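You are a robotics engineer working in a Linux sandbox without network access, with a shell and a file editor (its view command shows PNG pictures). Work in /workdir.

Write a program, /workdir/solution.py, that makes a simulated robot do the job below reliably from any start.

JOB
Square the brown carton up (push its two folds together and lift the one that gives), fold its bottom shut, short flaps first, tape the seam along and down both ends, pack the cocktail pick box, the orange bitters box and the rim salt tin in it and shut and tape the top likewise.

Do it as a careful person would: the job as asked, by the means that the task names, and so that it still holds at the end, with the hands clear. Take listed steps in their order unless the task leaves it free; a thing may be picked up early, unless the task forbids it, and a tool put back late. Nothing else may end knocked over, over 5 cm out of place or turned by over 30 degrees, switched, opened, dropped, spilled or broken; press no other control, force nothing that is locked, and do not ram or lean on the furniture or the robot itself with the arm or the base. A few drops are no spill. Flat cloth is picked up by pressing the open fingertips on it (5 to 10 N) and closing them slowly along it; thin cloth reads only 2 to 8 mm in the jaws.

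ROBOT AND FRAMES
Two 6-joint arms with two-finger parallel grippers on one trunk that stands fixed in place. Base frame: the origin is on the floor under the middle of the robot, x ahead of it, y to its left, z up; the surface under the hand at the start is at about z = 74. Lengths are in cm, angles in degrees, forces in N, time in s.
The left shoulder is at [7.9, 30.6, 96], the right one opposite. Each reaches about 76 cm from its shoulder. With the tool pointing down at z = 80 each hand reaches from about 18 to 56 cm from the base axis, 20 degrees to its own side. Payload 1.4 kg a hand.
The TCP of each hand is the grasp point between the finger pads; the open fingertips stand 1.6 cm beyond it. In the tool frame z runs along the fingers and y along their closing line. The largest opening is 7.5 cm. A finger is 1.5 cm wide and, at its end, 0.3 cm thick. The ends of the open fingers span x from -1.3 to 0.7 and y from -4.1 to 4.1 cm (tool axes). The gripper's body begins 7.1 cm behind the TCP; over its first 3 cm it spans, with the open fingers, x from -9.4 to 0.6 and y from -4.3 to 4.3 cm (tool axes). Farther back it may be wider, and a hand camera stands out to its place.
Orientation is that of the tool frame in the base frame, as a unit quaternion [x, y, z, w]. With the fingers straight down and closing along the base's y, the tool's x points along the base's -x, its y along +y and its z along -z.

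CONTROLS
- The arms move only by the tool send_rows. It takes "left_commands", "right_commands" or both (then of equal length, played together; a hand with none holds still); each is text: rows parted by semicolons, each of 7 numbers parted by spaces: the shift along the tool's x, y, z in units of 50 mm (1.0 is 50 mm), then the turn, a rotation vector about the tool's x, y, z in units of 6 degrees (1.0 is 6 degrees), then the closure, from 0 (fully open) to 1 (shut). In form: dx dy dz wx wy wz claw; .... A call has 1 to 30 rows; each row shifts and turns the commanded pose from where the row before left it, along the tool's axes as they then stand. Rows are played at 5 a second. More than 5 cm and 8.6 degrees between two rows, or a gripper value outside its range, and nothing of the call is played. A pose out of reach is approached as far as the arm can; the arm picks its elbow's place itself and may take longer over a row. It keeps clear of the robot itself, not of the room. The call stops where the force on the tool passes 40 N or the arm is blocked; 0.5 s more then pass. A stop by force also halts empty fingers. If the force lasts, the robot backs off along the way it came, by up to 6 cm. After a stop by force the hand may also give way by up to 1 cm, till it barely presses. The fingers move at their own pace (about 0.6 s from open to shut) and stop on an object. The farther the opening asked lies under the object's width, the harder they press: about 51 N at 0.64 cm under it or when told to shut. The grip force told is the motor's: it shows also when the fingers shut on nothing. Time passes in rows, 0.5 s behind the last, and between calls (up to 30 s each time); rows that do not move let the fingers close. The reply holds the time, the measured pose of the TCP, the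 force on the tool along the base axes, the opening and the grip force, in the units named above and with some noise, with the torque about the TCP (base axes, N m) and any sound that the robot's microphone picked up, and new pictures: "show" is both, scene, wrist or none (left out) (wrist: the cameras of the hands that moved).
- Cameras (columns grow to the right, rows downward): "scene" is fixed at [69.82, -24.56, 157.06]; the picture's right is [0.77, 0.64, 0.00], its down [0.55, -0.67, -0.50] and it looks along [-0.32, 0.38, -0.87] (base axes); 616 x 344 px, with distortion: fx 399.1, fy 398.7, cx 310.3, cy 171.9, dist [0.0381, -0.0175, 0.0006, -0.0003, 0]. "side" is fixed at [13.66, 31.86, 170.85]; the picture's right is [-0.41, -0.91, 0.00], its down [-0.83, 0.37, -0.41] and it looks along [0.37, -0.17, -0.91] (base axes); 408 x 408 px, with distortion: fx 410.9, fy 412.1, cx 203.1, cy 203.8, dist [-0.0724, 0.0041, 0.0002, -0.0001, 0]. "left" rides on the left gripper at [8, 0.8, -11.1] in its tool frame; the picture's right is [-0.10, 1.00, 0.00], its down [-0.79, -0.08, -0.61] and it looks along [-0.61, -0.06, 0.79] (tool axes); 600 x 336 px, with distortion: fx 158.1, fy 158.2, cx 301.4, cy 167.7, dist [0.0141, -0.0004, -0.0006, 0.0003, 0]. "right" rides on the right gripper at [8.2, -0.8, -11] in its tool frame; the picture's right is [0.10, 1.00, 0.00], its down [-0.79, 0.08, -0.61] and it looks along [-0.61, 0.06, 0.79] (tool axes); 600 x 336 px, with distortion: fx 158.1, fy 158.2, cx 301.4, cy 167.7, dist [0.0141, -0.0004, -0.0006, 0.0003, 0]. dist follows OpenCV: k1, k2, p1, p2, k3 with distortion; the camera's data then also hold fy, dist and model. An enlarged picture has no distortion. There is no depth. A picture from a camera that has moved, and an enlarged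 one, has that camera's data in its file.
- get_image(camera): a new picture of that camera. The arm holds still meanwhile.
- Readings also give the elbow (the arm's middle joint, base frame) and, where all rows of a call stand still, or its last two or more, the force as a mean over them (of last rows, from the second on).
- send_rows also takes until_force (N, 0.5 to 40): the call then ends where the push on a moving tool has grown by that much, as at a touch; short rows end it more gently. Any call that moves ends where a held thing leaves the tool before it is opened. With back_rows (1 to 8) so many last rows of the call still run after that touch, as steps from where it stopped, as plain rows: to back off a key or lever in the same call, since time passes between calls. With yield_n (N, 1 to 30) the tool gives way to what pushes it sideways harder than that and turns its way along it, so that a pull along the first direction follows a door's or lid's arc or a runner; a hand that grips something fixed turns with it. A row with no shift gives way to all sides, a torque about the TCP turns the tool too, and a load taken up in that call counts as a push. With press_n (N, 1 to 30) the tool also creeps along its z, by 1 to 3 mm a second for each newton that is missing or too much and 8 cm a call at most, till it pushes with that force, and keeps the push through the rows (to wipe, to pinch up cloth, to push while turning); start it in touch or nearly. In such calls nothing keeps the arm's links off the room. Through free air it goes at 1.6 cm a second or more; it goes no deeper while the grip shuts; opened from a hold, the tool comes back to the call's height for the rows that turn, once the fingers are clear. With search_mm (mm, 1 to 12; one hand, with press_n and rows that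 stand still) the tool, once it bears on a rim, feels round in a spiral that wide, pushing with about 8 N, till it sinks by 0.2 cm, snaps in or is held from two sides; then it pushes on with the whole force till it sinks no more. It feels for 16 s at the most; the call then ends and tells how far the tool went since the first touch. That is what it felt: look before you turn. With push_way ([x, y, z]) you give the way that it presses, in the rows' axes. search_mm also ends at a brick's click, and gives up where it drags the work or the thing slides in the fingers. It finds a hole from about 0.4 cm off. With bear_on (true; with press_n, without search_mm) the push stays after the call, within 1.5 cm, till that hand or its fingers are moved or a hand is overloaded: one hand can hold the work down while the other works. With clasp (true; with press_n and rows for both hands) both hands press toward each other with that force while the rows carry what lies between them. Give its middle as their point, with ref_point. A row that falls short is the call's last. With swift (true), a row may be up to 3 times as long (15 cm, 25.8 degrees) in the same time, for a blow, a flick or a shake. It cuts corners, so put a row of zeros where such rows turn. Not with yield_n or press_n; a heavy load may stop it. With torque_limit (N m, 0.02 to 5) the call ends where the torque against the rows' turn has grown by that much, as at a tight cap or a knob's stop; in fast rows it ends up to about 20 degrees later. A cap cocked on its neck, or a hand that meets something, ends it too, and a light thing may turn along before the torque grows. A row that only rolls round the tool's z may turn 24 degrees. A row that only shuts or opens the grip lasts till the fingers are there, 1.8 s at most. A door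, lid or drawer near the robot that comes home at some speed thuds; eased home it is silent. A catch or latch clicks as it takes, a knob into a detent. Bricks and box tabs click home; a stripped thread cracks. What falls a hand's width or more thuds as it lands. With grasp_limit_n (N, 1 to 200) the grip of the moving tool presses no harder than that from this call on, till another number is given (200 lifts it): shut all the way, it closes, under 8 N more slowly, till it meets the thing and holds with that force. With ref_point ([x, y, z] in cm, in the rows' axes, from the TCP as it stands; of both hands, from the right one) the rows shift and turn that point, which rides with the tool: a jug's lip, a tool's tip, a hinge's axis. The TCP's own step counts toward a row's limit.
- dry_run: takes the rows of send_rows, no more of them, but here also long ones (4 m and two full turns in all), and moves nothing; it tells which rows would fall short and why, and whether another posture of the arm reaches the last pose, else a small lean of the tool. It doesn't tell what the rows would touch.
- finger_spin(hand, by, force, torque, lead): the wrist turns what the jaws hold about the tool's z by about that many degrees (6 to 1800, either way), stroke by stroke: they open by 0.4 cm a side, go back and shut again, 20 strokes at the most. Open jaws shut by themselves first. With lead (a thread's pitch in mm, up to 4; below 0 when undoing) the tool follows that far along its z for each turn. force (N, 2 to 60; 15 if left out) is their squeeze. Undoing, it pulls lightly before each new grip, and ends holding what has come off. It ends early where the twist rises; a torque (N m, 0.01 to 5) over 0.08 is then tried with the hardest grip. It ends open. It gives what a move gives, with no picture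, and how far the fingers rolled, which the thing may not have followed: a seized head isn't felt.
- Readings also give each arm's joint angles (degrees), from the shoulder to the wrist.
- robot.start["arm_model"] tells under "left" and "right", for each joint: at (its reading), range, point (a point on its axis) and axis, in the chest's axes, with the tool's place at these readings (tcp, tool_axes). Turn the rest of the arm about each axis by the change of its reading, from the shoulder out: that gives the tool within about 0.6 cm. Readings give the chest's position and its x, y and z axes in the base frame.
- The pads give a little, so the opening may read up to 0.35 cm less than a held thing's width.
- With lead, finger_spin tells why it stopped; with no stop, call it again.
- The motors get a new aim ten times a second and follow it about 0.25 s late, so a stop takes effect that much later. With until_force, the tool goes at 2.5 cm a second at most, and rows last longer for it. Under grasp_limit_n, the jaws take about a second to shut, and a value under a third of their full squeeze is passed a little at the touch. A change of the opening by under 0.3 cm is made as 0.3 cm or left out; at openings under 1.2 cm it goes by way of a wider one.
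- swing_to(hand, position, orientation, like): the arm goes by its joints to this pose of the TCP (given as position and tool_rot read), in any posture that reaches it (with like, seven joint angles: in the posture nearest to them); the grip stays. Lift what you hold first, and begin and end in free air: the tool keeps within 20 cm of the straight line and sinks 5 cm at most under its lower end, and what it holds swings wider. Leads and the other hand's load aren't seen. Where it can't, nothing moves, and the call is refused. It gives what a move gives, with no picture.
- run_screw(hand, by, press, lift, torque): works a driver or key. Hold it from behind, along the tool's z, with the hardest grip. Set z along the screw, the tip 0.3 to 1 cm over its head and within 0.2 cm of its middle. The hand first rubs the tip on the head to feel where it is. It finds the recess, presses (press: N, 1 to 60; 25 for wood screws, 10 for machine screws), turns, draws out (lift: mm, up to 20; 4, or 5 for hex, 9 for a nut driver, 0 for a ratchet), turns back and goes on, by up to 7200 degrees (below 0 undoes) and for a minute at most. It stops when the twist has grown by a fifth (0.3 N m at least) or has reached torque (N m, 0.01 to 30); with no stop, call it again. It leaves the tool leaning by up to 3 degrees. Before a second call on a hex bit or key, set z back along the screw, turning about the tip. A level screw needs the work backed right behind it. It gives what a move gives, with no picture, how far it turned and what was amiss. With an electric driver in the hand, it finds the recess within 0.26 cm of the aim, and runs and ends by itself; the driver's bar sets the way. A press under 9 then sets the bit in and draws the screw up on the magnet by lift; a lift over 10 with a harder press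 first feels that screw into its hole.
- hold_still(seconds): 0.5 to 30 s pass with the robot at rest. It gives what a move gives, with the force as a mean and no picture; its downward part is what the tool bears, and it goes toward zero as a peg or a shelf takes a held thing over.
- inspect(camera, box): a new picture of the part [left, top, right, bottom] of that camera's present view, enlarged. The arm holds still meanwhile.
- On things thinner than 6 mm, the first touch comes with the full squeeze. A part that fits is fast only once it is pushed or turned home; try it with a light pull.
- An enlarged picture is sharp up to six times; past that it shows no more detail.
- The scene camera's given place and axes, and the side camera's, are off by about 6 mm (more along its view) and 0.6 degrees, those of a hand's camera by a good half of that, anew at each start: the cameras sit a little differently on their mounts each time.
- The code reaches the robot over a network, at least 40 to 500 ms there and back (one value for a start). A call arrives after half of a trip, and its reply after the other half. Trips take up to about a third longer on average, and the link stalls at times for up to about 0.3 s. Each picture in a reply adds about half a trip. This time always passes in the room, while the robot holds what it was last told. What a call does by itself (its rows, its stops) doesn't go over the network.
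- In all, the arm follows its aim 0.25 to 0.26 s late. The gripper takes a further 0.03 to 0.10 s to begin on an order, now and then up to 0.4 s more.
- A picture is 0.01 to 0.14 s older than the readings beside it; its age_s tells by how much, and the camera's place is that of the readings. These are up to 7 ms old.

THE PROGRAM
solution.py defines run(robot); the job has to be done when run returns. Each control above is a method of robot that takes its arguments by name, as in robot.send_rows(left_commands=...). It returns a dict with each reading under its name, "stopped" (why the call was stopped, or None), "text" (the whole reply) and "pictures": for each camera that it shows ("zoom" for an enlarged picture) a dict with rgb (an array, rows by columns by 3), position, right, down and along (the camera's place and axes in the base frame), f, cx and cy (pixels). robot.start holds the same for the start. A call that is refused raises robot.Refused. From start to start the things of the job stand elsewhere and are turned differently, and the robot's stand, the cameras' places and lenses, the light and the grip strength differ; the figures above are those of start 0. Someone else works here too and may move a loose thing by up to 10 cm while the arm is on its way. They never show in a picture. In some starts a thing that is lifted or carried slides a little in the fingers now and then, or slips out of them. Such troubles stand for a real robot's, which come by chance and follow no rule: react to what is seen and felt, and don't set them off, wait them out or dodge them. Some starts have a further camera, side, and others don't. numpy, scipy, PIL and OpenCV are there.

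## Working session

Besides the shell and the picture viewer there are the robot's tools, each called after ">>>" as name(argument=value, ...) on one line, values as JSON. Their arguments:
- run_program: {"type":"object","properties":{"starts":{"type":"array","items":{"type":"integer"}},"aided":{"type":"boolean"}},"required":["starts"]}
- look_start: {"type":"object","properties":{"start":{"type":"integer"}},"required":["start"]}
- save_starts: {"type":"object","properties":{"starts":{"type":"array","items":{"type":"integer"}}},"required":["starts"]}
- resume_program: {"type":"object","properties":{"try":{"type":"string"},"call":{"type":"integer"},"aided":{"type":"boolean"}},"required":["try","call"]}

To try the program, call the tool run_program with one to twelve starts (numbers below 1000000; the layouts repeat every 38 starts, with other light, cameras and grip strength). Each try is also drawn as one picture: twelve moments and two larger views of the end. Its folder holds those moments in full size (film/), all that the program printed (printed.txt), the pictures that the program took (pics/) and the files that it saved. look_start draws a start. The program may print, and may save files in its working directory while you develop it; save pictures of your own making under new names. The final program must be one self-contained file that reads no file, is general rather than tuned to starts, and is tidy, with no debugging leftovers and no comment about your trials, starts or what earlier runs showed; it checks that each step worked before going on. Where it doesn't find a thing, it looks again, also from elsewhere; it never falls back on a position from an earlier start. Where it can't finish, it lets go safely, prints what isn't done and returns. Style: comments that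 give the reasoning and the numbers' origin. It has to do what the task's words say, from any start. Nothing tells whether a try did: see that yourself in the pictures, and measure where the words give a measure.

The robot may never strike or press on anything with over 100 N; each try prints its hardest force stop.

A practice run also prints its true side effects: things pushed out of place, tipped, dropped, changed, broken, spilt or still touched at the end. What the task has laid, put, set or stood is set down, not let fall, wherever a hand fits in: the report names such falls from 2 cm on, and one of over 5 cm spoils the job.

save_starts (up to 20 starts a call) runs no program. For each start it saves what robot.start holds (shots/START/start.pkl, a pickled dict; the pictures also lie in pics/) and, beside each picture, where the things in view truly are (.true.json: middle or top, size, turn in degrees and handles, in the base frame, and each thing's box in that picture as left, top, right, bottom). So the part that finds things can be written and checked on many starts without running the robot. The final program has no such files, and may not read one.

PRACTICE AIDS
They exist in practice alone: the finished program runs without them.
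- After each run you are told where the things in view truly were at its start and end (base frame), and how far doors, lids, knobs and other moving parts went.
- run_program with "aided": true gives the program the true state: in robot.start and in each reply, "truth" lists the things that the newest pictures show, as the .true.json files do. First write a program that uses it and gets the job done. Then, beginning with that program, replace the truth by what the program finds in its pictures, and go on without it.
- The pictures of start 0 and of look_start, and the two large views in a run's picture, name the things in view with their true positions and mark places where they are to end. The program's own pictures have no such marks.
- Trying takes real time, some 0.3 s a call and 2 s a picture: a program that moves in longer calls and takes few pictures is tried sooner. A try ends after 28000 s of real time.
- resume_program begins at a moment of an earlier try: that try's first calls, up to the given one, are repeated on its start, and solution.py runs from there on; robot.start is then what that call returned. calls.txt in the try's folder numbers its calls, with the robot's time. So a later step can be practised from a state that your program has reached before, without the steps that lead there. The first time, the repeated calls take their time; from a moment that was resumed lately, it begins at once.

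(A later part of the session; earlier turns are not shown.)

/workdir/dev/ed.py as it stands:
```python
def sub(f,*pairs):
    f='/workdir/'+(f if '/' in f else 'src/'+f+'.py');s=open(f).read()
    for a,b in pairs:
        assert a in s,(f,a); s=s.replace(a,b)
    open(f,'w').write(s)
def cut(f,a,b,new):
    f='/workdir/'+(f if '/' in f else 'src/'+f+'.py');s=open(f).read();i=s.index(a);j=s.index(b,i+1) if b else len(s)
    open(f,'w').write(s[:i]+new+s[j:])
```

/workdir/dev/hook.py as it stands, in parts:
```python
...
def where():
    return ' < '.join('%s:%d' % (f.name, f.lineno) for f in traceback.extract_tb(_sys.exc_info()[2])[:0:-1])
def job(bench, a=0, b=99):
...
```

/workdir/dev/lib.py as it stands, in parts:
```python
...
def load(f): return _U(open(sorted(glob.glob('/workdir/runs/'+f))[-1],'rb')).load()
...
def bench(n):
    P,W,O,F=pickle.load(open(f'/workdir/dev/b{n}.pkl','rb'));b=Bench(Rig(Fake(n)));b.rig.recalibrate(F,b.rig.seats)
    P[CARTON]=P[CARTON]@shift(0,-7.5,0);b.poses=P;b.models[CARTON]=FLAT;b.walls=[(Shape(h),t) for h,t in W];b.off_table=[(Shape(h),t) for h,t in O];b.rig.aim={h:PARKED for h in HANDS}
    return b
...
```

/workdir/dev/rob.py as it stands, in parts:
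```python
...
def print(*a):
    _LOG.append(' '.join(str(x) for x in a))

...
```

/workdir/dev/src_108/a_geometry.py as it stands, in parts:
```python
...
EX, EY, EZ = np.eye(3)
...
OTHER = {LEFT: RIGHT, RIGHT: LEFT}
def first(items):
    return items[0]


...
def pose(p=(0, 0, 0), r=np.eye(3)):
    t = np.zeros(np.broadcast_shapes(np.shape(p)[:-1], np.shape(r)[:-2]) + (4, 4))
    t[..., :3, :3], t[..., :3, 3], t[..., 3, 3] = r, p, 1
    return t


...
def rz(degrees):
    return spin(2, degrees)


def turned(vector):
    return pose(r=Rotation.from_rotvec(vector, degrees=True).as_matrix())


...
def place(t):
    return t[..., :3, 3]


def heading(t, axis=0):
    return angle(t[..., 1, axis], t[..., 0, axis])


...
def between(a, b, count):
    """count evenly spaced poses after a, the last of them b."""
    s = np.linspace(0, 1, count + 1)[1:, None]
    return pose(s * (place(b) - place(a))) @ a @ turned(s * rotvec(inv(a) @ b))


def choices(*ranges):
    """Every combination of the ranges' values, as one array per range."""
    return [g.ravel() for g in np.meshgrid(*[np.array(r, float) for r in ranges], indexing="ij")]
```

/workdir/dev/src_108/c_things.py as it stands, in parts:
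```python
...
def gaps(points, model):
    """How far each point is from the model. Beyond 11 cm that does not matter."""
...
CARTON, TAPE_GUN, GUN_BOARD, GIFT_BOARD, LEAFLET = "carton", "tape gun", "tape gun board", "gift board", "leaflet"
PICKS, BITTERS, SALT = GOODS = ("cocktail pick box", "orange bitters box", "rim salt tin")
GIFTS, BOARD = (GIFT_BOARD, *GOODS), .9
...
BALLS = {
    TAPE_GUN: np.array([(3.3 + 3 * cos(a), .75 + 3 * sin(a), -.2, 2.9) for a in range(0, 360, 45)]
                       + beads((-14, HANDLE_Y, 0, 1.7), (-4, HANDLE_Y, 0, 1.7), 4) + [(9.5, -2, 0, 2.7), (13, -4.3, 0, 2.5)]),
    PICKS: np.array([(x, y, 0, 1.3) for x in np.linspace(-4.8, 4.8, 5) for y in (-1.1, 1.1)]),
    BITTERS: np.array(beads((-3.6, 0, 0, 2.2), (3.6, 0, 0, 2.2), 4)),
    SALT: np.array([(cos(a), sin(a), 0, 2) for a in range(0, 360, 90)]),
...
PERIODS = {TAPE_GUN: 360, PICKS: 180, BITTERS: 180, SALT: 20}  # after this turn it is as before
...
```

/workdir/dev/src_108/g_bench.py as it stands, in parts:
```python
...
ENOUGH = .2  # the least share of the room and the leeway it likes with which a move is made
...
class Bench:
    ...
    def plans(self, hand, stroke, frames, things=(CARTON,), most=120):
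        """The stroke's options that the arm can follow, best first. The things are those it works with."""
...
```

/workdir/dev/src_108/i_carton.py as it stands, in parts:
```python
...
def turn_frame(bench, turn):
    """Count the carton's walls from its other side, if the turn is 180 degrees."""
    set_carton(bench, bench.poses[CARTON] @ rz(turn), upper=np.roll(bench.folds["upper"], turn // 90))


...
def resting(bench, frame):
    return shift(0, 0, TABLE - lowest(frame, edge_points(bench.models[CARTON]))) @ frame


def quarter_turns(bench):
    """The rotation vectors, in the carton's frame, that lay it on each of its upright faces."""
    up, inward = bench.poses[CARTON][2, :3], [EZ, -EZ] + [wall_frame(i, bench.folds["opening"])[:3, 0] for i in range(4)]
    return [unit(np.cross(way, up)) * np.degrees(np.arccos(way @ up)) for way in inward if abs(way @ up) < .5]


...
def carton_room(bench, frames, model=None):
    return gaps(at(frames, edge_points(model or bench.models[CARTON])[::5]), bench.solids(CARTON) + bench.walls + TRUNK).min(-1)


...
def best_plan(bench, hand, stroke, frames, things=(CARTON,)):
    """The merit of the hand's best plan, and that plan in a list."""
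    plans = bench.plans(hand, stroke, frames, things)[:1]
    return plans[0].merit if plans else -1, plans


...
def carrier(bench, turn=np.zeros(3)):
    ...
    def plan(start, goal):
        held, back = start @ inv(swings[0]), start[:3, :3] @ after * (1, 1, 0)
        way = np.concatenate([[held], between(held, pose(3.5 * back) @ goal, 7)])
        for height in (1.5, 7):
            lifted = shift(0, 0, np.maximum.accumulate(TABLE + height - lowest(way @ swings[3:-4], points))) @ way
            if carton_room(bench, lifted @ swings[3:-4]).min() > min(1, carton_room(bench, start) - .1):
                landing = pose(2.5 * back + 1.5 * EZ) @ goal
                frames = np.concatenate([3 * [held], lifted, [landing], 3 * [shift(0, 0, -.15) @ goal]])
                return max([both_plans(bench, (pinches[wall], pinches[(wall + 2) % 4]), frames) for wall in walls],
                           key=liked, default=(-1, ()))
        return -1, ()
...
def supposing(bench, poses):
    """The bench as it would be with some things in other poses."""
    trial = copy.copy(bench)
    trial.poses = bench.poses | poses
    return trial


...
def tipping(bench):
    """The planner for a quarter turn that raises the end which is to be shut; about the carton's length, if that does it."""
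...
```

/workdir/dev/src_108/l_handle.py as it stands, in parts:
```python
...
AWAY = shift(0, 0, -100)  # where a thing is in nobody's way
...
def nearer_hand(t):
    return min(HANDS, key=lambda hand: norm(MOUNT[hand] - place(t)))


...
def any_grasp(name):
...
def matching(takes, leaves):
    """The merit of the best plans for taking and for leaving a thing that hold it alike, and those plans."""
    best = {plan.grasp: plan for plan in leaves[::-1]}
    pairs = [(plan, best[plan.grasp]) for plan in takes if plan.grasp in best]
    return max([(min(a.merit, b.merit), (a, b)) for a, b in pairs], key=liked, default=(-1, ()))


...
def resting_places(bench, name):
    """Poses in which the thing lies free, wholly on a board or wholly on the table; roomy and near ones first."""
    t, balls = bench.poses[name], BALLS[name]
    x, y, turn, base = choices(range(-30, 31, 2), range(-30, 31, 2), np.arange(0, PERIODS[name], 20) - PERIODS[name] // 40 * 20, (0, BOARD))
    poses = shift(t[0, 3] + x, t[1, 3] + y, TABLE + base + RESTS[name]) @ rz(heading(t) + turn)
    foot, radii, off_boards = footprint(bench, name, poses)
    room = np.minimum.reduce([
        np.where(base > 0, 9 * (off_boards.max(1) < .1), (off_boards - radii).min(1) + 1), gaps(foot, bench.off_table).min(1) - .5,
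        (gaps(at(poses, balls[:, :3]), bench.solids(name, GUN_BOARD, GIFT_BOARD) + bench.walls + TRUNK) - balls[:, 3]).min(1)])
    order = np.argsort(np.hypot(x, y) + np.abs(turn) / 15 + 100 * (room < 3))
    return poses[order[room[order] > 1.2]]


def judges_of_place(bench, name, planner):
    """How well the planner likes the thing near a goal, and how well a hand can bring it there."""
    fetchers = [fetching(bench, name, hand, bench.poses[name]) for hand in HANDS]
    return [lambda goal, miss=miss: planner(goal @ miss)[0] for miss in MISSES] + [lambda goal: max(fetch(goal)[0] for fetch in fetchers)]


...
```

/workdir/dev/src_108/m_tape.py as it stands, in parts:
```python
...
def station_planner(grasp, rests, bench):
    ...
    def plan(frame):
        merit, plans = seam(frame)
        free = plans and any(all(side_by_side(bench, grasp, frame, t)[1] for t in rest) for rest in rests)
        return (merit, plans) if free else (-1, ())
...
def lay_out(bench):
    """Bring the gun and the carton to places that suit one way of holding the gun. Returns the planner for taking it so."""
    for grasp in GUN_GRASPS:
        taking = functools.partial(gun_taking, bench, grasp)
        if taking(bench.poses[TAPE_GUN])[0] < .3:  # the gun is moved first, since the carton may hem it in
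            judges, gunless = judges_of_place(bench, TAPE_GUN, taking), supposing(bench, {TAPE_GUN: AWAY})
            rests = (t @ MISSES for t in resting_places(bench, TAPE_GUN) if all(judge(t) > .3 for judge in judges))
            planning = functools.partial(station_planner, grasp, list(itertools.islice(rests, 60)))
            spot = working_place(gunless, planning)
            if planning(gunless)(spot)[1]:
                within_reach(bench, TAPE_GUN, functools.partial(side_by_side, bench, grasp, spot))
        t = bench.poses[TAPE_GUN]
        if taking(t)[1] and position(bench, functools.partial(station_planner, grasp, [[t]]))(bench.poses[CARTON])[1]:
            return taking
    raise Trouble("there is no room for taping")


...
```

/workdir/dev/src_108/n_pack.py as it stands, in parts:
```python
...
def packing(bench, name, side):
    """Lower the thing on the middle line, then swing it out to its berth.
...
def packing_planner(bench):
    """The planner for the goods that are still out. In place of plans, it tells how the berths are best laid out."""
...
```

```bash
cd /workdir/dev; cat > e_tmp.py <<'E'
from ed import *
sub('l_handle',
('''    """Poses in which the thing lies free, wholly on a board or wholly on the table; roomy and near ones first."""
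    t, balls = bench.poses[name], BALLS[name]
    x, y, turn, base = choices(range(-30, 31, 2), range(-30, 31, 2), np.arange(0, PERIODS[name], 20) - PERIODS[name] // 40 * 20, (0, BOARD))
''','''    """Poses in which the thing lies free and level, on a board or on the table; roomy and near ones first.

    Few places suit the gun, so its board is searched finely, and its broad roll may stand out over the edge.
    """
    t, balls, gun = bench.poses[name], BALLS[name], name == TAPE_GUN
    ways, turns = np.arange(-30, 31), np.arange(0, PERIODS[name], 10) - PERIODS[name] // 40 * 20
    x, y, turn, base = np.hstack([choices(ways[::step], ways[::step], turns[::step], [base]) for step, base in ((2, 0), (2 - gun, BOARD))])
'''),
('''    room = np.minimum.reduce([
        np.where(base > 0, 9 * (off_boards.max(1) < .1), (off_boards - radii).min(1) + 1), gaps(foot, bench.off_table).min(1) - .5,
''','''    on_board = 9 * (off_boards.max(1) < .1) + 2 * gun * (off_boards.max(1) < 1.6)
    room = np.minimum.reduce([
        np.where(base > 0, on_board, (off_boards - radii).min(1) + 1), gaps(foot, bench.off_table).min(1) - .5,
'''))
sub('m_tape',
('for t in rest) for rest in rests)','for t in rest) for rest in copy.copy(rests))'),
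('list(itertools.islice(rests, 60)))','*itertools.tee(rests, 1))  # found only as they are needed, and kept'))
sub('i_carton',
('''        way = np.concatenate([[held], between(held, pose(3.5 * back) @ goal, 7)])
''','''        way, landing = np.concatenate([[held], between(held, pose(3.5 * back) @ goal, 7)]), pose(2.5 * back + 1.5 * EZ) @ goal
        if turn.any() and carton_room(bench, landing) < 1:
            return -1, ()
'''),
('''                landing = pose(2.5 * back + 1.5 * EZ) @ goal
''',''))
E
python3 e_tmp.py; cat D; cat > t114.py <<'E'
from lib import *
b=load('108_start470/cp_s4*')
import inspect
print(place(b.poses[CARTON]))
m,p=tipping(b)(b.poses[CARTON]);print(m)
if p: print(place(p[0].frames),carton_room(b,p[0].frames[-5:]))
fr=b.poses[CARTON]
for turn in quarter_turns(b):
    g=resting(b,fr@turned(turn));after=(fr@turned(turn))[2,:3];back=fr[:3,:3]@after*(1,1,0)
    print(turn,back,[round(float(carton_room(b,pose(k*back)@g)),1) for k in (0,1,2.5,3.5,5)])
E
python3 t114.py
```

```text
#!/bin/bash
# dry job on all layouts
cd /workdir/dev; python3 t21.py 0 > /tmp/d0.txt 2>&1 & python3 t21.py 1 > /tmp/d1.txt 2>&1; wait; sort -n /tmp/d0.txt /tmp/d1.txt | sed 's/carries /c/; s/fetches /f/' | tr '\n' ';' | tr -s ' '
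[47.    4.5  86.71]
-1
[  0. -90.   0.] [0.49 0.87 0.  ] [6.8, 7.8, 8.4, 7.5, 6.1]
[89.87 -4.79 -0.  ] [-0.84  0.54  0.  ] [5.5, 6.2, 7.4, 8.3, 9.5]
[ 0. 90. -0.] [-0.49 -0.87  0.  ] [1.0, 0.2, -0.9, -0.3, -0.2]
[-89.87   4.79   0.  ] [ 0.84 -0.54  0.  ] [3.5, 3.7, 3.4, 3.1, 3.3]
```

```bash
cd /workdir/dev; cat ../src/n_pack.py; ./A 108_start465 560 700 170 'follow' | head -50
```

```text
# ---------------------------------------------------------------- packing
# The whole hand goes into the carton. It fits only lengthwise, and leaning toward the middle line.
# The two tall goods keep out of the sweep of the short flap at -y, so that this can be creased deep.

FLOOR = -HINGE[1] + THICK / 2
RIM = HINGE[0] + FLAP
BERTHS = {PICKS: (-3.2, -3.5), BITTERS: (2.1, 2), SALT: (-3.4, 6.1)}  # or mirrored across the middle line


def berth(name, side):
    x, y = BERTHS[name]
    return shift(side * x, y, FLOOR + RESTS[name]) @ rz(90)


def packing(bench, name, side):
    """Lower the thing on the middle line, then swing it out to its berth.

    Above the rim the hand may be tilted, since the arm cannot hold it upright so high. The thing
    is let go a little above the floor, which keeps the hand's camera off the rim.
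    """
    tools, goal = grasp_tools(name)[0], berth(name, side)
    ways, yaws = ([180], (11, 17, 23)) if name == SALT else ((0, 180), [0])
    level = np.flatnonzero((tools[:, 0, 2] < 0) & (tools[:, 1, 2] == 0))
    leans = vec(-6, 0, 6) + {PICKS: 21, BITTERS: 8, SALT: 11}[name]
    grasps, way, yaw, lean, drop, entry = choices(level, ways, yaws, leans, (1, 1.5), range(0, 360, 60))
    grasps, steps, outward = grasps.astype(int), [], np.sign(goal[0, 3])
    for lift in np.linspace(RIM - FLOOR + 2.5, 0, 12):
        out, high = np.interp(lift, (2.5, 9), (1, 0)), np.interp(lift, (11, 19), (0, 1))
        steps.append(shift(goal[0, 3] * out, goal[1, 3] * (1 - high / 2), goal[2, 3] + lift + drop)
                     @ rz(entry) @ rx(18 * high) @ rz(-entry) @ ry(-outward * out * lean)
                     @ rz(90 + way - outward * out * yaw) @ tools[grasps])
    scene = bench.models[CARTON] + [part for other in GOODS[:GOODS.index(name)] for part in moved(berth(other, side), MODELS[other])]
    return Stroke(table_of(steps), len(steps) * [scene], WIDTHS[name] + .8, touching=0, liking=-drop / 4, grasps=grasps, slack=.3)


def packing_planner(bench):
    """The planner for the goods that are still out. In place of plans, it tells how the berths are best laid out."""
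    layouts = [(0, bench.side)] if bench.packed else list(itertools.product((0, 180), (1, -1)))
    names = [name for name in GOODS if name not in bench.packed]
    strokes = {side: [packing(bench, name, side) for name in names] for _, side in layouts[:2]}
    near = nearer_hand(bench.poses[names[0]])
    weights = {near: 1, OTHER[near]: .6}  # the other hand may need the goods passed over

    def plan(frame):
        def judge(index, layout):
            hand, (turn, side) = layout
            return weights[hand] * best_plan(bench, hand, strokes[side][index], frame @ rz(turn))[0]

        layout, merit = best_of(itertools.product(HANDS, layouts), [functools.partial(judge, i) for i in range(len(names))])
        return (merit, layout[1]) if layout else (-1, layouts[0])
    return plan


def lower_in(bench, name):
    stand_up(bench)
    turn, bench.side = position(bench, packing_planner)(bench.poses[CARTON])[1]
    turn_frame(bench, turn)
    stroke = packing(bench, name, bench.side)
    packs = {hand: bench.plans(hand, stroke, bench.poses[CARTON], most=999) for hand in HANDS}

    def planner(t):
        return max([matching(bench.plans(hand, any_grasp(name), t, [name], 999), packs[hand]) for hand in HANDS], key=liked)

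    within_reach(bench, name, planner)
    taking, plan = reach_for(bench, name, planner)
    take(bench, name, taking)
    bench.clear_way(plan)
    bench.go(plan.hand, bench.postures(plan)[0], 15)
    look(bench)
    plan.frames = np.broadcast_to(bench.poses[CARTON], plan.tools.shape)
    bench.rig.move({plan.hand: bench.postures(plan)}, 6)
    if not holds(bench, plan.hand):
        raise Trouble(f"the {name} has slipped")
    t = bench.poses[CARTON] @ berth(name, bench.side)
    let_go(bench, plan.hand, plan.stroke.widths[-1], t)
    bench.play([plan], STEPS[::-1], 7)
    _, share, count = fit(lambda x: moved(slid(t, x), MODELS[name]), (2, 2, 10), look(bench), bench.solids(name))
    note('packed', name, share, count, terr(name, t))
    if count > 30 and share < .2:  # mostly, the walls hide much of it
        locate(bench, name)


def put_in(bench, name):
    def inside():
        return (np.abs(place(inv(bench.poses[CARTON]) @ bench.poses[name])) < (7.5, 10.5, 9)).all()

    if not inside():
        lower_in(bench, name)
    if not inside():
        raise Trouble(f"the {name} is not in the carton")
    bench.packed[name] = bench.poses.pop(name)
563 look [9.1 2.] [0.3 -0.] 93.36 0.9 |C 32.8 -19.0 86.6 y -79.0 t 90 W 87 b 90 93 90 90 t -1 0 0 0
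563 carry it 1.00
570 |C 32.8 -19.0 86.7 y -79.0 t 90 W 87 b 90 93 90 90 t -1 0 0 -
571 |C 37.3 -18.0 90.5 y -77.0 t 176 W 87 b 90 93 90 90 t -1 0 0 -
577 look [8.1 1.1] [-0.5 0.] 92.31 1.0 |C 39.8 -17.6 89.5 y -76.0 t 180 W 87 b - - 90 90 t -1 0 0 0
577 carry it 0.77
584 |C 39.8 -17.5 89.5 y -76.0 t 180 W 87 b - 92 90 90 t -1 0 0 0
585 |C 44.0 -15.8 79.6 y -73.0 t 86 W 87 b - 90 90 90 t -1 0 0 0
591 look [8.3 2.8] [-0.6 -0.1] 92.24 0.9 |C 46.5 -15.4 79.2 y -73.0 t 90 W 87 b 90 90 90 90 t -1 0 0 0
591 == s5 pack the cocktail pick box 1180s cpu 94
591 position 0.28 0.50 [32. -9] 37 107
591 carry it 0.60
598 |C 46.6 -15.1 79.3 y -72.0 t 90 W 87 b 90 90 90 90 t -1 0 0 0
600 |C 41.5 -16.9 80.5 y -109.0 t 90 W 87 b 90 90 90 90 t -1 0 0 0
606 look [8.3 1.] [-0.1 0.2] 92.36 0.8 |C 41.4 -16.9 79.2 y -109.0 t 90 W 87 b 90 90 - 90 t -1 0 0 0
606 carry it 0.60
613 |C 41.4 -16.9 79.2 y -109.0 t 90 W 87 b 90 90 90 90 t -1 0 0 0
615 |C 36.0 -14.8 80.9 y -143.0 t 92 W 87 b 90 90 90 90 t -1 0 0 0
621 look [8.9 1.2] [0.1 0.1] 92.85 0.9 |C 36.2 -14.8 79.2 y -142.0 t 90 W 87 b 90 90 90 90 t -1 0 0 0
621 position -1 0.81 [32. -12] 38 38
621 carry it 1.00
628 |C 36.3 -14.6 79.2 y -141.0 t 90 W 87 b 90 90 90 90 t -1 0 0 0
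629 |C 36.1 -17.6 80.7 y -142.0 t 91 W 87 b 90 90 90 90 t -1 0 0 0
635 look [8. 7.5] [-0. 0.1] 92.52 0.9 |C 36.3 -17.5 79.2 y -140.0 t 90 W 87 b 90 90 90 90 t -1 0 0 0
635 MISHAP Troublethe cocktail pick box lies too close to the carton make_room:2301 < within_reach:2309 < lower_in:2638 < put_in:2662
642 position -1 0.50 [32. -9] 40 40
642 carry it 1.00
650 |C 36.3 -17.4 79.4 y -139.0 t 90 W 87 b 90 90 90 90 t -1 0 0 0
651 |C 36.2 -14.6 80.7 y -141.0 t 92 W 87 b 90 90 90 90 t -1 0 0 0
657 look [8.2 7.7] [-0.1 0.1] 92.43 0.9 |C 36.3 -14.5 79.2 y -139.0 t 90 W 87 b 90 90 90 90 t -1 0 0 0
657 position -1 0.85 [32. -12] 31 41
657 carry it 1.00
664 |C 36.3 -14.4 79.2 y -138.0 t 90 W 87 b 90 90 90 90 t -1 0 0 0
665 |C 35.4 -18.1 80.8 y -149.0 t 92 W 87 b 90 90 90 90 t -1 0 0 0
671 look [8.1 7.6] [0.1 0.1] 92.39 0.9 |C 35.5 -18.2 79.2 y -148.0 t 90 W 87 b 90 90 90 90 t -1 0 0 0
671 MISHAP Troublethe cocktail pick box lies too close to the carton make_room:2301 < within_reach:2309 < lower_in:2638 < put_in:2662
678 position -1 0.50 [30.5 -9.] 32 32
678 carry it 1.00
685 |C 35.6 -18.1 79.3 y -148.0 t 90 W 87 b 90 90 90 90 t -1 0 0 0
686 |C 33.9 -15.3 80.7 y -149.0 t 92 W 87 b 90 90 90 90 t -1 0 0 0
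692 look [8. 7.5] [0.1 0.] 92.94 0.8 |C 34.1 -15.3 79.2 y -148.0 t 90 W 87 b 90 90 90 90 t -1 0 0 0
692 fetch cocktail pick box 0.20 False
692 MISHAP Troublethe hands cannot get at the cocktail pick box reach_for:2165 < lower_in:2639 < put_in:2662
698 fetch cocktail pick box 0.20 False
698 MISHAP Troublethe hands cannot get at the cocktail pick box reach_for:2165 < lower_in:2639 < put_in:2662
```

```bash
cd /workdir/dev; ls ../runs/108_start465/ | grep cp_ | tail -22 | tr '\n' ' '; cat > t115.py <<'E'
from lib import *
b=load('108_start465/'+sys.argv[1])
for k,t in b.poses.items(): print(k,place(t),round(heading(t)))
for s,t in b.off_table: print('off',s.half,place(t),heading(t,0))
name=PICKS
m,(turn,b.side)=packing_planner(b)(b.poses[CARTON]);print(m,turn,b.side);turn_frame(b,turn)
stroke=packing(b,name,b.side)
packs={h:b.plans(h,stroke,b.poses[CARTON],most=999) for h in HANDS}
for h in HANDS:
    for nm in GOODS:
        T=b.plans(h,any_grasp(nm),b.poses[nm],[nm],999);T2=supposing(b,{CARTON:AWAY}).plans(h,any_grasp(nm),b.poses[nm],[nm],999)
        print(h,nm,'takes',len(T),T and round(T[0].merit,2),'without carton',len(T2),T2 and round(T2[0].merit,2))
    print(h,'packs',len(packs[h]),sorted({int(p.grasp) for p in packs[h]}))
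def planner(t): return max([matching(b.plans(h,any_grasp(name),t,[name],999),packs[h]) for h in HANDS],key=liked)
J=judges_of_place(b,name,planner);R=resting_places(b,name);print(len(R))
t0=time.time();n=0
for r in R:
    f=J[-1](r)
    if f>0:
        p=planner(r)[0];n+=1
        if p>0 or n%60==0: print(place(r),round(heading(r)),round(f,2),round(p,2),np.array([j(r) for j in J[:3]]))
print(n,time.time()-t0)
E
python3 t115.py end.pkl | head -60; ./V 108_start465 693-698 50
```

```text
cp_at320_320.pkl cp_at334_334.pkl cp_at362_362.pkl cp_at408_408.pkl cp_at431_431.pkl cp_at474_474.pkl cp_at548_548.pkl cp_at577_577.pkl cp_at591_591.pkl cp_at621_621.pkl cp_at642_642.pkl cp_at657_657.pkl cp_at678_678.pkl cp_at698_698.pkl cp_at703_703.pkl cp_at707_707.pkl cp_s0_0.pkl cp_s1_79.pkl cp_s2_320.pkl cp_s3_454.pkl cp_s4_548.pkl cp_s5_591.pkl carton [30.63 -9.02 79.23] -59
leaflet [ 44.37 -43.22  74.  ] -51
orange bitters box [46.97  7.72 76.9 ] 44
rim salt tin [59.81 -5.59 76.8 ] 8
cocktail pick box [53.21  1.18 76.  ] 44
tape gun board [ -1.97 -54.15  74.45] 136
gift board [53.64  0.87 74.45] 44
tape gun [ -1.45 -53.64  77.8 ] -23
off [ 50. 200. 100.] [-23.53  23.53 100.  ] 135.0
0.4956751865771898 0 -1
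left cocktail pick box takes 0 [] without carton 0 []
left orange bitters box takes 124 1.0 without carton 287 1.0
left rim salt tin takes 9 1.0 without carton 11 1.0
left packs 112 [11, 12, 21, 25, 34, 38, 39, 51, 52, 65, 78, 79, 91, 92, 104, 105, 106, 118]
right cocktail pick box takes 2 0.7 without carton 32 1.0
right orange bitters box takes 0 [] without carton 59 1.0
right rim salt tin takes 30 1.0 without carton 34 1.0
right packs 0 []
1627
[ 45.21 -20.82  75.1 ] 24 0.7 -1 [-1 -1 -1]
[ 55.21 -22.82  75.1 ] 84 0.7 -1 [-1 -1 -1]
[ 45.21 -24.82  75.1 ] 24 0.7 -1 [-1 -1 -1]
[ 43.21 -24.82  75.1 ] 4 0.7 -1 [-1 -1 -1]
[ 39.21 -26.82  75.1 ] 64 0.7 -1 [-1 -1 -1]
[ 37.21 -28.82  75.1 ] 24 0.7 -1 [-1 -1 -1]
[ 29.21 -28.82  75.1 ] -16 0.25 -1 [-1 -1 -1]
[ 55.21 -18.82  75.1 ] 124 0.7 -1 [-1 -1 -1]
[ 51.21 -28.82  75.1 ] 4 0.7 -1 [-1 -1 -1]
563 11.680484056472778
```

View /workdir/view/p.png

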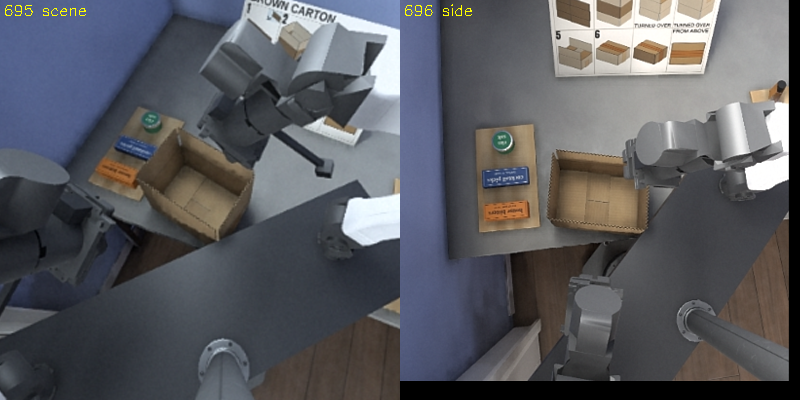

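```bash
cd /workdir/dev; cat > e_tmp.py <<'E'
from ed import *
sub('n_pack',
('''    near = nearer_hand(bench.poses[names[0]])
    weights = {near: 1, OTHER[near]: .6}  # the other hand may need the goods passed over

    def plan(frame):
        def judge(index, layout):
            hand, (turn, side) = layout
            return weights[hand] * best_plan(bench, hand, strokes[side][index], frame @ rz(turn))[0]
''','''
    def plan(frame):
        @functools.cache
        def gets_at(hand, name):
            return best_plan(supposing(bench, {CARTON: frame}), hand, any_grasp(name), bench.poses[name], GOODS)[1]

        def judge(index, layout):
            hand, (turn, side) = layout
            merit = best_plan(bench, hand, strokes[side][index], frame @ rz(turn))[0]
            if merit < 0 or gets_at(hand, names[index]):
                return merit
            # The other hand would have to pass the thing over, for which there may be no place.
            return ENOUGH + (merit - ENOUGH) * (.5 if index else .3 if gets_at(OTHER[hand], names[0]) else .1)
'''))
E
python3 e_tmp.py; cat t21.py
```

```text
from lib import *
import lib,re,traceback
Bench.follow=lambda s,p,part:(s.play(p,part),0)[1]
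def lk(b,flaps=(),skew=1,alternatives=()):
    if flaps: set_carton(b,upper=alternatives[0]['upper'])
N=[int(a) for a in sys.argv[2:]] or ALL[int(sys.argv[1])::2]
lib.where=lambda:'';lib.pictures=lambda b:0;lib.find=lambda m,v,p,r,t,o:(shift(1.57,1.24,0)@pose(p)@rz(t[0]),1)
for n in N:
    b=drify(dry(n));lib.look=lk;t0=time.time();L=[];lib.note=lambda *a:L.append(' '.join('%.2f'%x if isinstance(x,float) else str(x) for x in a if not isinstance(x,list)))
    b.rig.heard="rip";lib.has_run=lib.is_taped=lambda *a:True;lib.has_slid=lib.ease=lambda *a:0
    if os.environ.get('N'):
        for k in (GIFT_BOARD,*GOODS): b.poses[k]=shift(*eval(os.environ['N']),0)@b.poses[k]
    def sq(b):
        slide_clear(b);p=begin(b,lambda f:squeezing(b,f),'square');b.play(p);set_carton(b,opened(b,b.poses[CARTON],90),opening=90)
    try:
        for i,(what,f) in list(enumerate(JOB))[1:int(os.environ.get('Q',99))]:
            (sq if i==1 else f)(b);L.append('<%d %.0fs>'%(i,time.time()-t0))
    except Trouble as e:
        L.append('T'+str(e).upper()+' '+'<'.join(f.name for f in traceback.extract_tb(sys.exc_info()[2])[:0:-1]));save(f'dry{n}.png',top(b))
    s='|'.join(x for x in L if x)
    if os.environ.get('V')=='1': s='|'.join(x for x in L if x[:1] in('<','T') or x[:3] in('pos','fet','sli'))
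    if not os.environ.get('V'):
        M=[x for x in L if re.fullmatch(r'[a-z ]+ 0\.[23]\d',x)]
        s='carries %d fetches %d '%(s.count('carry'),s.count('fetch'))+' '+'|'.join(M)+(' s%d '%i+L[-1] if L[-1][0]=='T' else '')
    s=re.sub(r'(\d\.\d\d)\d+',r'\1',s)
    print(n,re.sub(r'array|np.float64|[\[\](),]| it\b|tape (?=g)|ition|\.(?=[ ,\]])',"",s).replace('1.00','1').replace(' 0.',' .').replace('  ',' '),'%.0fs'%(time.time()-t0),flush=True)
```

```bash
cd /workdir/dev; (./D > /tmp/dall.txt 2>&1 &) ; cat one.py | head -20; ./B one.py 108_start468 s3
```

```text
def main(bench): job(bench, b=bench.stage + 1)
/workdir/runs/108_start468/cp_s3_294.pkl
```

>>> resume_program(try="108_start468", call=294, aided=true)

```text
start 468: the program ran to its end; ended at 905 s after 112 calls; force stops 0; side effects: none; picture: runs/109_start468/film.png
truly, at the start (base frame, cm): brown carton middle [32.1, 25.4, 74.2], turned -44.0 degrees; cocktail pick box middle [13.7, 52.9, 76.0], turned 42.0 degrees; brown carton inside top [28.9, 22.2, 81.8], turned -44.0 degrees; orange bitters box middle [7.7, 59.6, 76.9], turned 42.0 degrees; rim salt tin middle [19.9, 45.9, 76.8], turned 42.0 degrees; brown carton back bottom flap middle [36.6, 8.5, 75.1], turned to 0.0 degrees (shut 90.0, open 0.0); brown carton right bottom flap middle [39.0, 6.7, 74.4], turned to -0.0 degrees (shut 90.0, open 0.0); gift board middle [14.0, 52.5, 74.4], turned 42.0 degrees; brown carton front bottom flap middle [25.9, 19.0, 74.2], turned to 0.0 degrees (shut 90.0, open 0.0); brown carton left bottom flap middle [24.0, 21.4, 74.8], turned to 0.0 degrees (shut 90.0, open 0.0); brown carton back wall middle [42.8, 14.9, 75.1], turned to 178.0 degrees (shut 90.0, open 0.0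); brown carton right wall middle [45.0, 12.8, 74.4], turned to 2.0 degrees (shut 90.0, open 0.0); brown carton left wall middle [29.9, 27.5, 74.8], turned to 2.0 degrees (shut 90.0, open 0.0); brown carton back top flap middle [49.0, 21.3, 75.1], turned to 0.0 degrees (shut 90.0, open 0.0); brown carton right top flap middle [50.9, 18.9, 74.4], turned to -0.0 degrees (shut 90.0, open 0.0); brown carton front top flap middle [38.2, 31.7, 74.2], turned to 0.0 degrees (shut 90.0, open 0.0)
truly, at the end (base frame, cm): brown carton middle [41.2, 5.3, 86.6], turned -20.0 degrees; cocktail pick box middle [13.7, 52.9, 76.0], turned 42.0 degrees; brown carton inside top [43.8, 12.5, 91.1], turned -20.0 degrees; orange bitters box middle [7.7, 59.6, 76.9], turned 42.0 degrees; rim salt tin middle [19.9, 45.9, 76.8], turned 42.0 degrees; brown carton left bottom flap middle [37.6, 14.6, 91.2], turned to 91.6 degrees (shut 90.0, open 0.0); brown carton left wall middle [34.1, 16.1, 86.6], turned to 87.7 degrees (shut 90.0, open 0.0); brown carton back bottom flap middle [45.7, 15.9, 91.7], turned to 90.4 degrees (shut 90.0, open 0.0); brown carton front bottom flap middle [42.5, 8.9, 91.7], turned to 90.3 degrees (shut 90.0, open 0.0); brown carton back wall middle [47.0, 19.5, 86.6], turned to 92.3 degrees (shut 90.0, open 0.0); brown carton left top flap middle [34.1, 16.1, 78.2], turned to -0.1 degrees (shut 90.0, open 0.0); brown carton right bottom flap middle [50.6, 10.2, 91.1], turned to 93.3 degrees (shut 90.0, open 0.0); brown carton back top flap middle [47.0, 19.5, 77.8], turned to 0.3 degrees (shut 90.0, open 0.0); brown carton front top flap middle [41.2, 5.3, 77.8], turned to 0.0 degrees (shut 90.0, open 0.0); brown carton right wall middle [54.1, 8.7, 86.6],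 turned to 87.7 degrees (shut 90.0, open 0.0); brown carton right top flap middle [54.1, 8.7, 78.2], turned to 0.0 degrees (shut 90.0, open 0.0)
truly, parts that move: brown carton back bottom flap turns from 90 (shut) to 0 (open) degrees: 0 at the start, -8 to 90.4 on the way, 90.4 at the end; brown carton right bottom flap turns from 90 (shut) to 0 (open) degrees: -0 at the start, -0 to 155.2 on the way, 93.3 at the end; brown carton front bottom flap turns from 90 (shut) to 0 (open) degrees: 0 at the start, 0 to 90.4 on the way, 90.3 at the end; brown carton left bottom flap turns from 90 (shut) to 0 (open) degrees: 0 at the start, 0 to 152.5 on the way, 91.6 at the end; brown carton back wall turns from 90 (shut) to 0 (open) degrees: 178 at the start, 45 to 178 on the way, 92.3 at the end; brown carton right wall turns from 90 (shut) to 0 (open) degrees: 2 at the start, 2 to 135 on the way, 87.7 at the end; brown carton left wall turns from 90 (shut) to 0 (open) degrees: 2 at the start, 2 to 135 on the way, 87.7 at the end; brown carton back top flap turns from 90 (shut) to 0 (open) degrees: 0 at the start, -3.6 to 11 on the way, 0.3 at the end
```

```bash
cd /workdir/dev; ./A 109_start468 0 900 150 'look|follow|\|C' | tail -40; cat /tmp/d0.txt /tmp/d1.txt; cat > three.py <<'E'
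def main(bench): job(bench, b=bench.stage + 3)
E
./B three.py 108_start465 s5
```

```text
294 == s3 tape the bottom 0s cpu 1
294 position -1 0.65 [44.7 12.6] 163 -174
294 fetch tape gun 1 [-12. -13. 0] 20.0
294 take tape gun 1.00 right
300 locate tape gun 0.53 1 -0.4
314 locate tape gun 0.63 1 -0.4
314 position -1 0.69 [45. 12.3] 163 -174
314 carry it 1.00
329 position -1 0.65 [44.5 12.4] 158 164
329 carry it 1.00
343 take tape gun 1.00 right
350 locate tape gun 0.69 1 -0.1
354 tape it 0.65
363 hub 7.80
367 edge 0 [4.1 -0.6 -1.2]
368 on top 0 [-4.2 2.5 3.5]
369 edge 0 [4.3 -0.6 -1.1]
370 on top 2 [1.9 -0.1 0.3]
380 edge 0 [-1. -0.3 -2.5]
381 edge 1 [-0.2 -1.2 -2.]
382 edge 2 [0.9 -1.3 0.1]
384 heard rip snap
401 tape ratio 1.74 scene side left right
401 tape ratio 1.78 scene side left right
401 tape ratio 2.09 left
401 tape ratio 1.92 scene
401 DONE 749s
0 carries 7 fetches 1  134s
2 carries 6 fetches 2  115s
4 carries 7 fetches 2  247s
6 carries 6 fetches 1  616s
8 carries 9 fetches 1  138s
1 carries 8 fetches 1  103s
3 carries 7 fetches 3  68s
5 carries 9 fetches 1  228s
7 carries 9 fetches 1  98s
9 carries 6 fetches 5  135s
11 carries 7 fetches 1  452s
/workdir/runs/108_start465/cp_s5_591.pkl
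```

```bash
cd /workdir/dev; pkill -f t21.py; (V=1 python3 t21.py 0 35 16 28 6 12 > /tmp/dh.txt 2>&1 &); sleep 1; echo ok
```

```text
ok
```

>>> resume_program(try="108_start465", call=591, aided=true)

```text
start 465: the program ran to its end; ended at 1403 s after 162 calls; force stops 0; side effects: none; picture: runs/110_start465/film.png
truly, at the start (base frame, cm): cocktail pick box middle [48.6, -1.2, 76.0], turned 33.0 degrees; brown carton inside top [23.6, -13.0, 81.8], turned -139.0 degrees; orange bitters box middle [43.7, 6.4, 76.9], turned 33.0 degrees; rim salt tin middle [53.7, -9.0, 76.8], turned 33.0 degrees; brown carton left top flap middle [34.4, -20.7, 74.8], turned to 0.0 degrees (shut 90.0, open 0.0); brown carton front top flap middle [32.4, -23.0, 74.2], turned to 0.0 degrees (shut 90.0, open 0.0); brown carton left bottom flap middle [23.1, -8.0, 74.8], turned to 0.0 degrees (shut 90.0, open 0.0); brown carton back top flap middle [21.2, -32.9, 75.1], turned to 0.0 degrees (shut 90.0, open 0.0); brown carton front bottom flap middle [20.6, -9.7, 74.2], turned to 0.0 degrees (shut 90.0, open 0.0); brown carton left wall middle [28.8, -14.3, 74.8], turned to 2.0 degrees (shut 90.0, open 0.0); carton leaflet middle [50.1, -49.7, 87.3], turned -142.0 degrees; brown carton back wall middle [15.3, -26.3, 75.1], turned to 178.0 degrees (shut 90.0, open 0.0); gift board middle [48.9, -1.6, 74.4], turned 33.0 degrees; brown carton back bottom flap middle [9.4, -19.6, 75.1], turned to 0.0 degrees (shut 90.0, open 0.0)
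truly, at the end (base frame, cm): brown carton middle [51.3, -19.9, 79.2], turned -52.0 degrees; cocktail pick box middle [50.3, -25.4, 75.8], turned 129.0 degrees; brown carton inside top [45.2, -24.6, 74.8], turned -52.0 degrees; orange bitters box middle [42.6, -24.4, 76.7], turned -51.0 degrees; rim salt tin middle [44.9, -17.4, 76.6], turned -158.0 degrees; brown carton back top flap middle [39.6, -29.9, 88.1], turned to 0.4 degrees (shut 90.0, open 0.0); brown carton left top flap middle [38.8, -16.5, 87.7], turned to -0.7 degrees (shut 90.0, open 0.0); brown carton back wall middle [39.6, -29.9, 79.2], turned to 92.6 degrees (shut 90.0, open 0.0); brown carton front top flap middle [51.3, -19.9, 88.1], turned to 0.4 degrees (shut 90.0, open 0.0); brown carton left wall middle [38.8, -16.5, 79.2], turned to 87.4 degrees (shut 90.0, open 0.0); brown carton right top flap middle [52.1, -33.2, 87.7], turned to 0.3 degrees (shut 90.0, open 0.0); brown carton back bottom flap middle [42.6, -27.5, 74.2], turned to 90.2 degrees (shut 90.0, open 0.0); brown carton left bottom flap middle [41.3, -19.4, 74.6], turned to 89.9 degrees (shut 90.0, open 0.0); brown carton right wall middle [52.1, -33.3, 79.2], turned to 87.4 degrees (shut 90.0, open 0.0); brown carton front bottom flap middle [48.3, -22.2, 74.2], turned to 90.2 degrees (shut 90.0, open 0.0); brown carton right bottom flap middle [49.6, -30.4, 74.6], turned to 89.9 degrees (shut 90.0, open 0.0)
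truly, parts that move: brown carton left top flap turns from 90 (shut) to 0 (open) degrees: 0 at the start, -5.8 to 0 on the way, -0.7 at the end; brown carton front top flap turns from 90 (shut) to 0 (open) degrees: 0 at the start, -0.2 to 6.4 on the way, 0.4 at the end; brown carton left bottom flap turns from 90 (shut) to 0 (open) degrees: 0 at the start, -1.3 to 153.3 on the way, 89.9 at the end; brown carton back top flap turns from 90 (shut) to 0 (open) degrees: 0 at the start, -2.4 to 2.4 on the way, 0.4 at the end; brown carton front bottom flap turns from 90 (shut) to 0 (open) degrees: 0 at the start, 0 to 90.4 on the way, 90.2 at the end; brown carton left wall turns from 90 (shut) to 0 (open) degrees: 2 at the start, 2 to 135 on the way, 87.4 at the end; brown carton back wall turns from 90 (shut) to 0 (open) degrees: 178 at the start, 45 to 178 on the way, 92.6 at the end; brown carton back bottom flap turns from 90 (shut) to 0 (open) degrees: 0 at the start, -1.2 to 90.4 on the way, 90.2 at the end
```

```bash
cd /workdir/dev; ./A 110_start465 0 900 150 'look|follow|\|C|locate' | tail -40; cat /tmp/dh.txt
```

```text
591 == s5 pack the cocktail pick box 0s cpu 1
591 position 0.25 0.65 [46.4 -25.] 127 107
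591 carry it 0.60
599 |C 46.5 -15.4 79.4 y -73.0 t 90 W 87 b 90 90 90 90 t -1 0 0 0
601 |C 51.5 -19.6 80.8 y -52.0 t 90 W 87 b 90 90 90 90 t -1 0 0 0
607 look [7. 1.5] [0.2 -0.1] 92.75 0.8 |C 51.6 -19.9 79.2 y -52.0 t 90 W 87 b 90 90 90 90 t -1 0 0 0
607 fetch cocktail pick box 0.70 [-16. -10. -0.9] 20.000000000000007
607 take cocktail pick box 0.79 right
615 locate cocktail pick box 0.95 1 -0.5
629 locate cocktail pick box 0.82 1 0.2
629 take cocktail pick box 0.70 right
634 locate cocktail pick box 0.82 1 0.3
654 packed cocktail pick box 0.98 45 -0.1
654 == s6 pack the orange bitters box 246s cpu 81
654 fetch orange bitters box 0.48 [-2. 0. 0] -60.0
654 take orange bitters box 1.00 left
660 locate orange bitters box 0.93 1 -0.1
675 locate orange bitters box 0.93 1 0.0
675 take orange bitters box 0.48 right
682 locate orange bitters box 0.98 1 -0.3
701 packed orange bitters box 0.86 76 -0.1
701 == s7 pack the rim salt tin 387s cpu 97
701 fetch rim salt tin 0.65 [-6. 0. 0] 0.0
701 take rim salt tin 1.00 right
707 locate rim salt tin 0.72 1 -37.7
721 locate rim salt tin 0.72 1 -56.5
721 take rim salt tin 0.63 right
726 locate rim salt tin 0.74 1 -55.8
747 packed rim salt tin 1.00 18 -74.0
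747 DONE 484s
35 slide -1 .20 21.8 -24.06 81.85 False|slide -1 .76 21.8 -24.06 81.85 36  -26.5  81.85 6.0|slide .56|<1 5s>|pos -1 .69 35 -17 91 61|<2 19s>|pos -1 .72 38 -15 141 91|fetch gun .32 18 -20  -0.9 80.0|pos -1 .72 38 -15 141 91|True -0 -0 0 |<3 58s>|pos .40 .89 38 -15 121 141|<4 60s>|pos .25 .65 32 -12 91 121|fetch cocktail pick box .79  6 -22  -0.9 60.0|<5 130s>|fetch orange bitters box .66  8 -30  -0.9 60.0|<6 136s>|<7 136s>|<8 139s>|pos -1 .72 37 -14 -62 -89|True -0 -0 0 |<9 169s>|<10 170s> 170s
16 slide -1 1 34.65 23.1 81.85 35  24  81.85 -20.0|slide 1|<1 0s>|pos -1 .69 29 24 80 100|pos -1 .93 29 24 90 80|<2 11s>|pos -1 .71 40.5 14.8 170 90|fetch gun .37 -7 -12  0 40.0|pos -1 .71 40.5 14.8 170 90|True 0 0 -0 |<3 77s>|pos -1 1 41 15 140 170|<4 78s>|pos -1 .65 43 16 -140 140|<5 146s>|<6 147s>|<7 148s>|<8 150s>|pos -1 .61 39.9 14 168 -140|True 0 0 -0 |<9 239s>|<10 239s> 239s
28 slide -1 .98 32.67 -31.49 81.85 35  -30  81.85 50.0|slide .78|<1 0s>|pos -1 .86 35 -24 66 86|pos -1 .69 35 -27 -14 66|<2 23s>|pos -1 .64 43.3 -24.7 -60 -14|fetch gun 1 0 0 0 30.0|pos -1 .64 43.3 -24.7 -60 -14|True 0 0 -0 |<3 67s>|<4 67s>|pos .21 .65 32.9 -25.7 -113 -60|fetch cocktail pick box .79 -14  0  -0.9 -80.0|<5 128s>|fetch orange bitters box .66 -4 -4 0 -60.0|<6 130s>|<7 131s>|pos -1 .68 38 -21 -43 -113|pos .33 .72 35 -27 -53 -43|<8 149s>|pos -1 .53 42.4 -18.7 -66 -53|True 0 0 -0 |<9 173s>|<10 173s> 173s
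6 <1 0s>|<2 4s>|pos -1 .69 41 -3 136 89|fetch gun .84 0 0 0 20.0|pos -1 .69 41 -3 136 89|True 0 0 0 |<3 265s>|<4 265s>|pos .35 .64 32 -4 66 136|<5 421s>|<6 422s>|<7 423s>|<8 425s>|pos -1 .72 38 -10 116 66|True 0 0 -0 |<9 450s>|<10 450s> 450s
12 slide -1 1 37.4 20.11 81.85 38  21  81.85 -30.0|slide 1|<1 1s>|pos -1 .69 32 27 -164 106|<2 16s>|pos -1 .64 48 13 156 -164|fetch gun .78 -11 -13  0 20.00|pos -1 .74 44.9 12 163 -164|True -0 -0 0 |<3 195s>|pos -1 1 44 12 143 163|<4 196s>|pos -1 .63 40 19 -137 143|<5 272s>|<6 273s>|<7 273s>|<8 276s>|pos -1 .71 43.6 12.4 163 -137|True -0 -0 0 |<9 328s>|<10 328s> 328s
```

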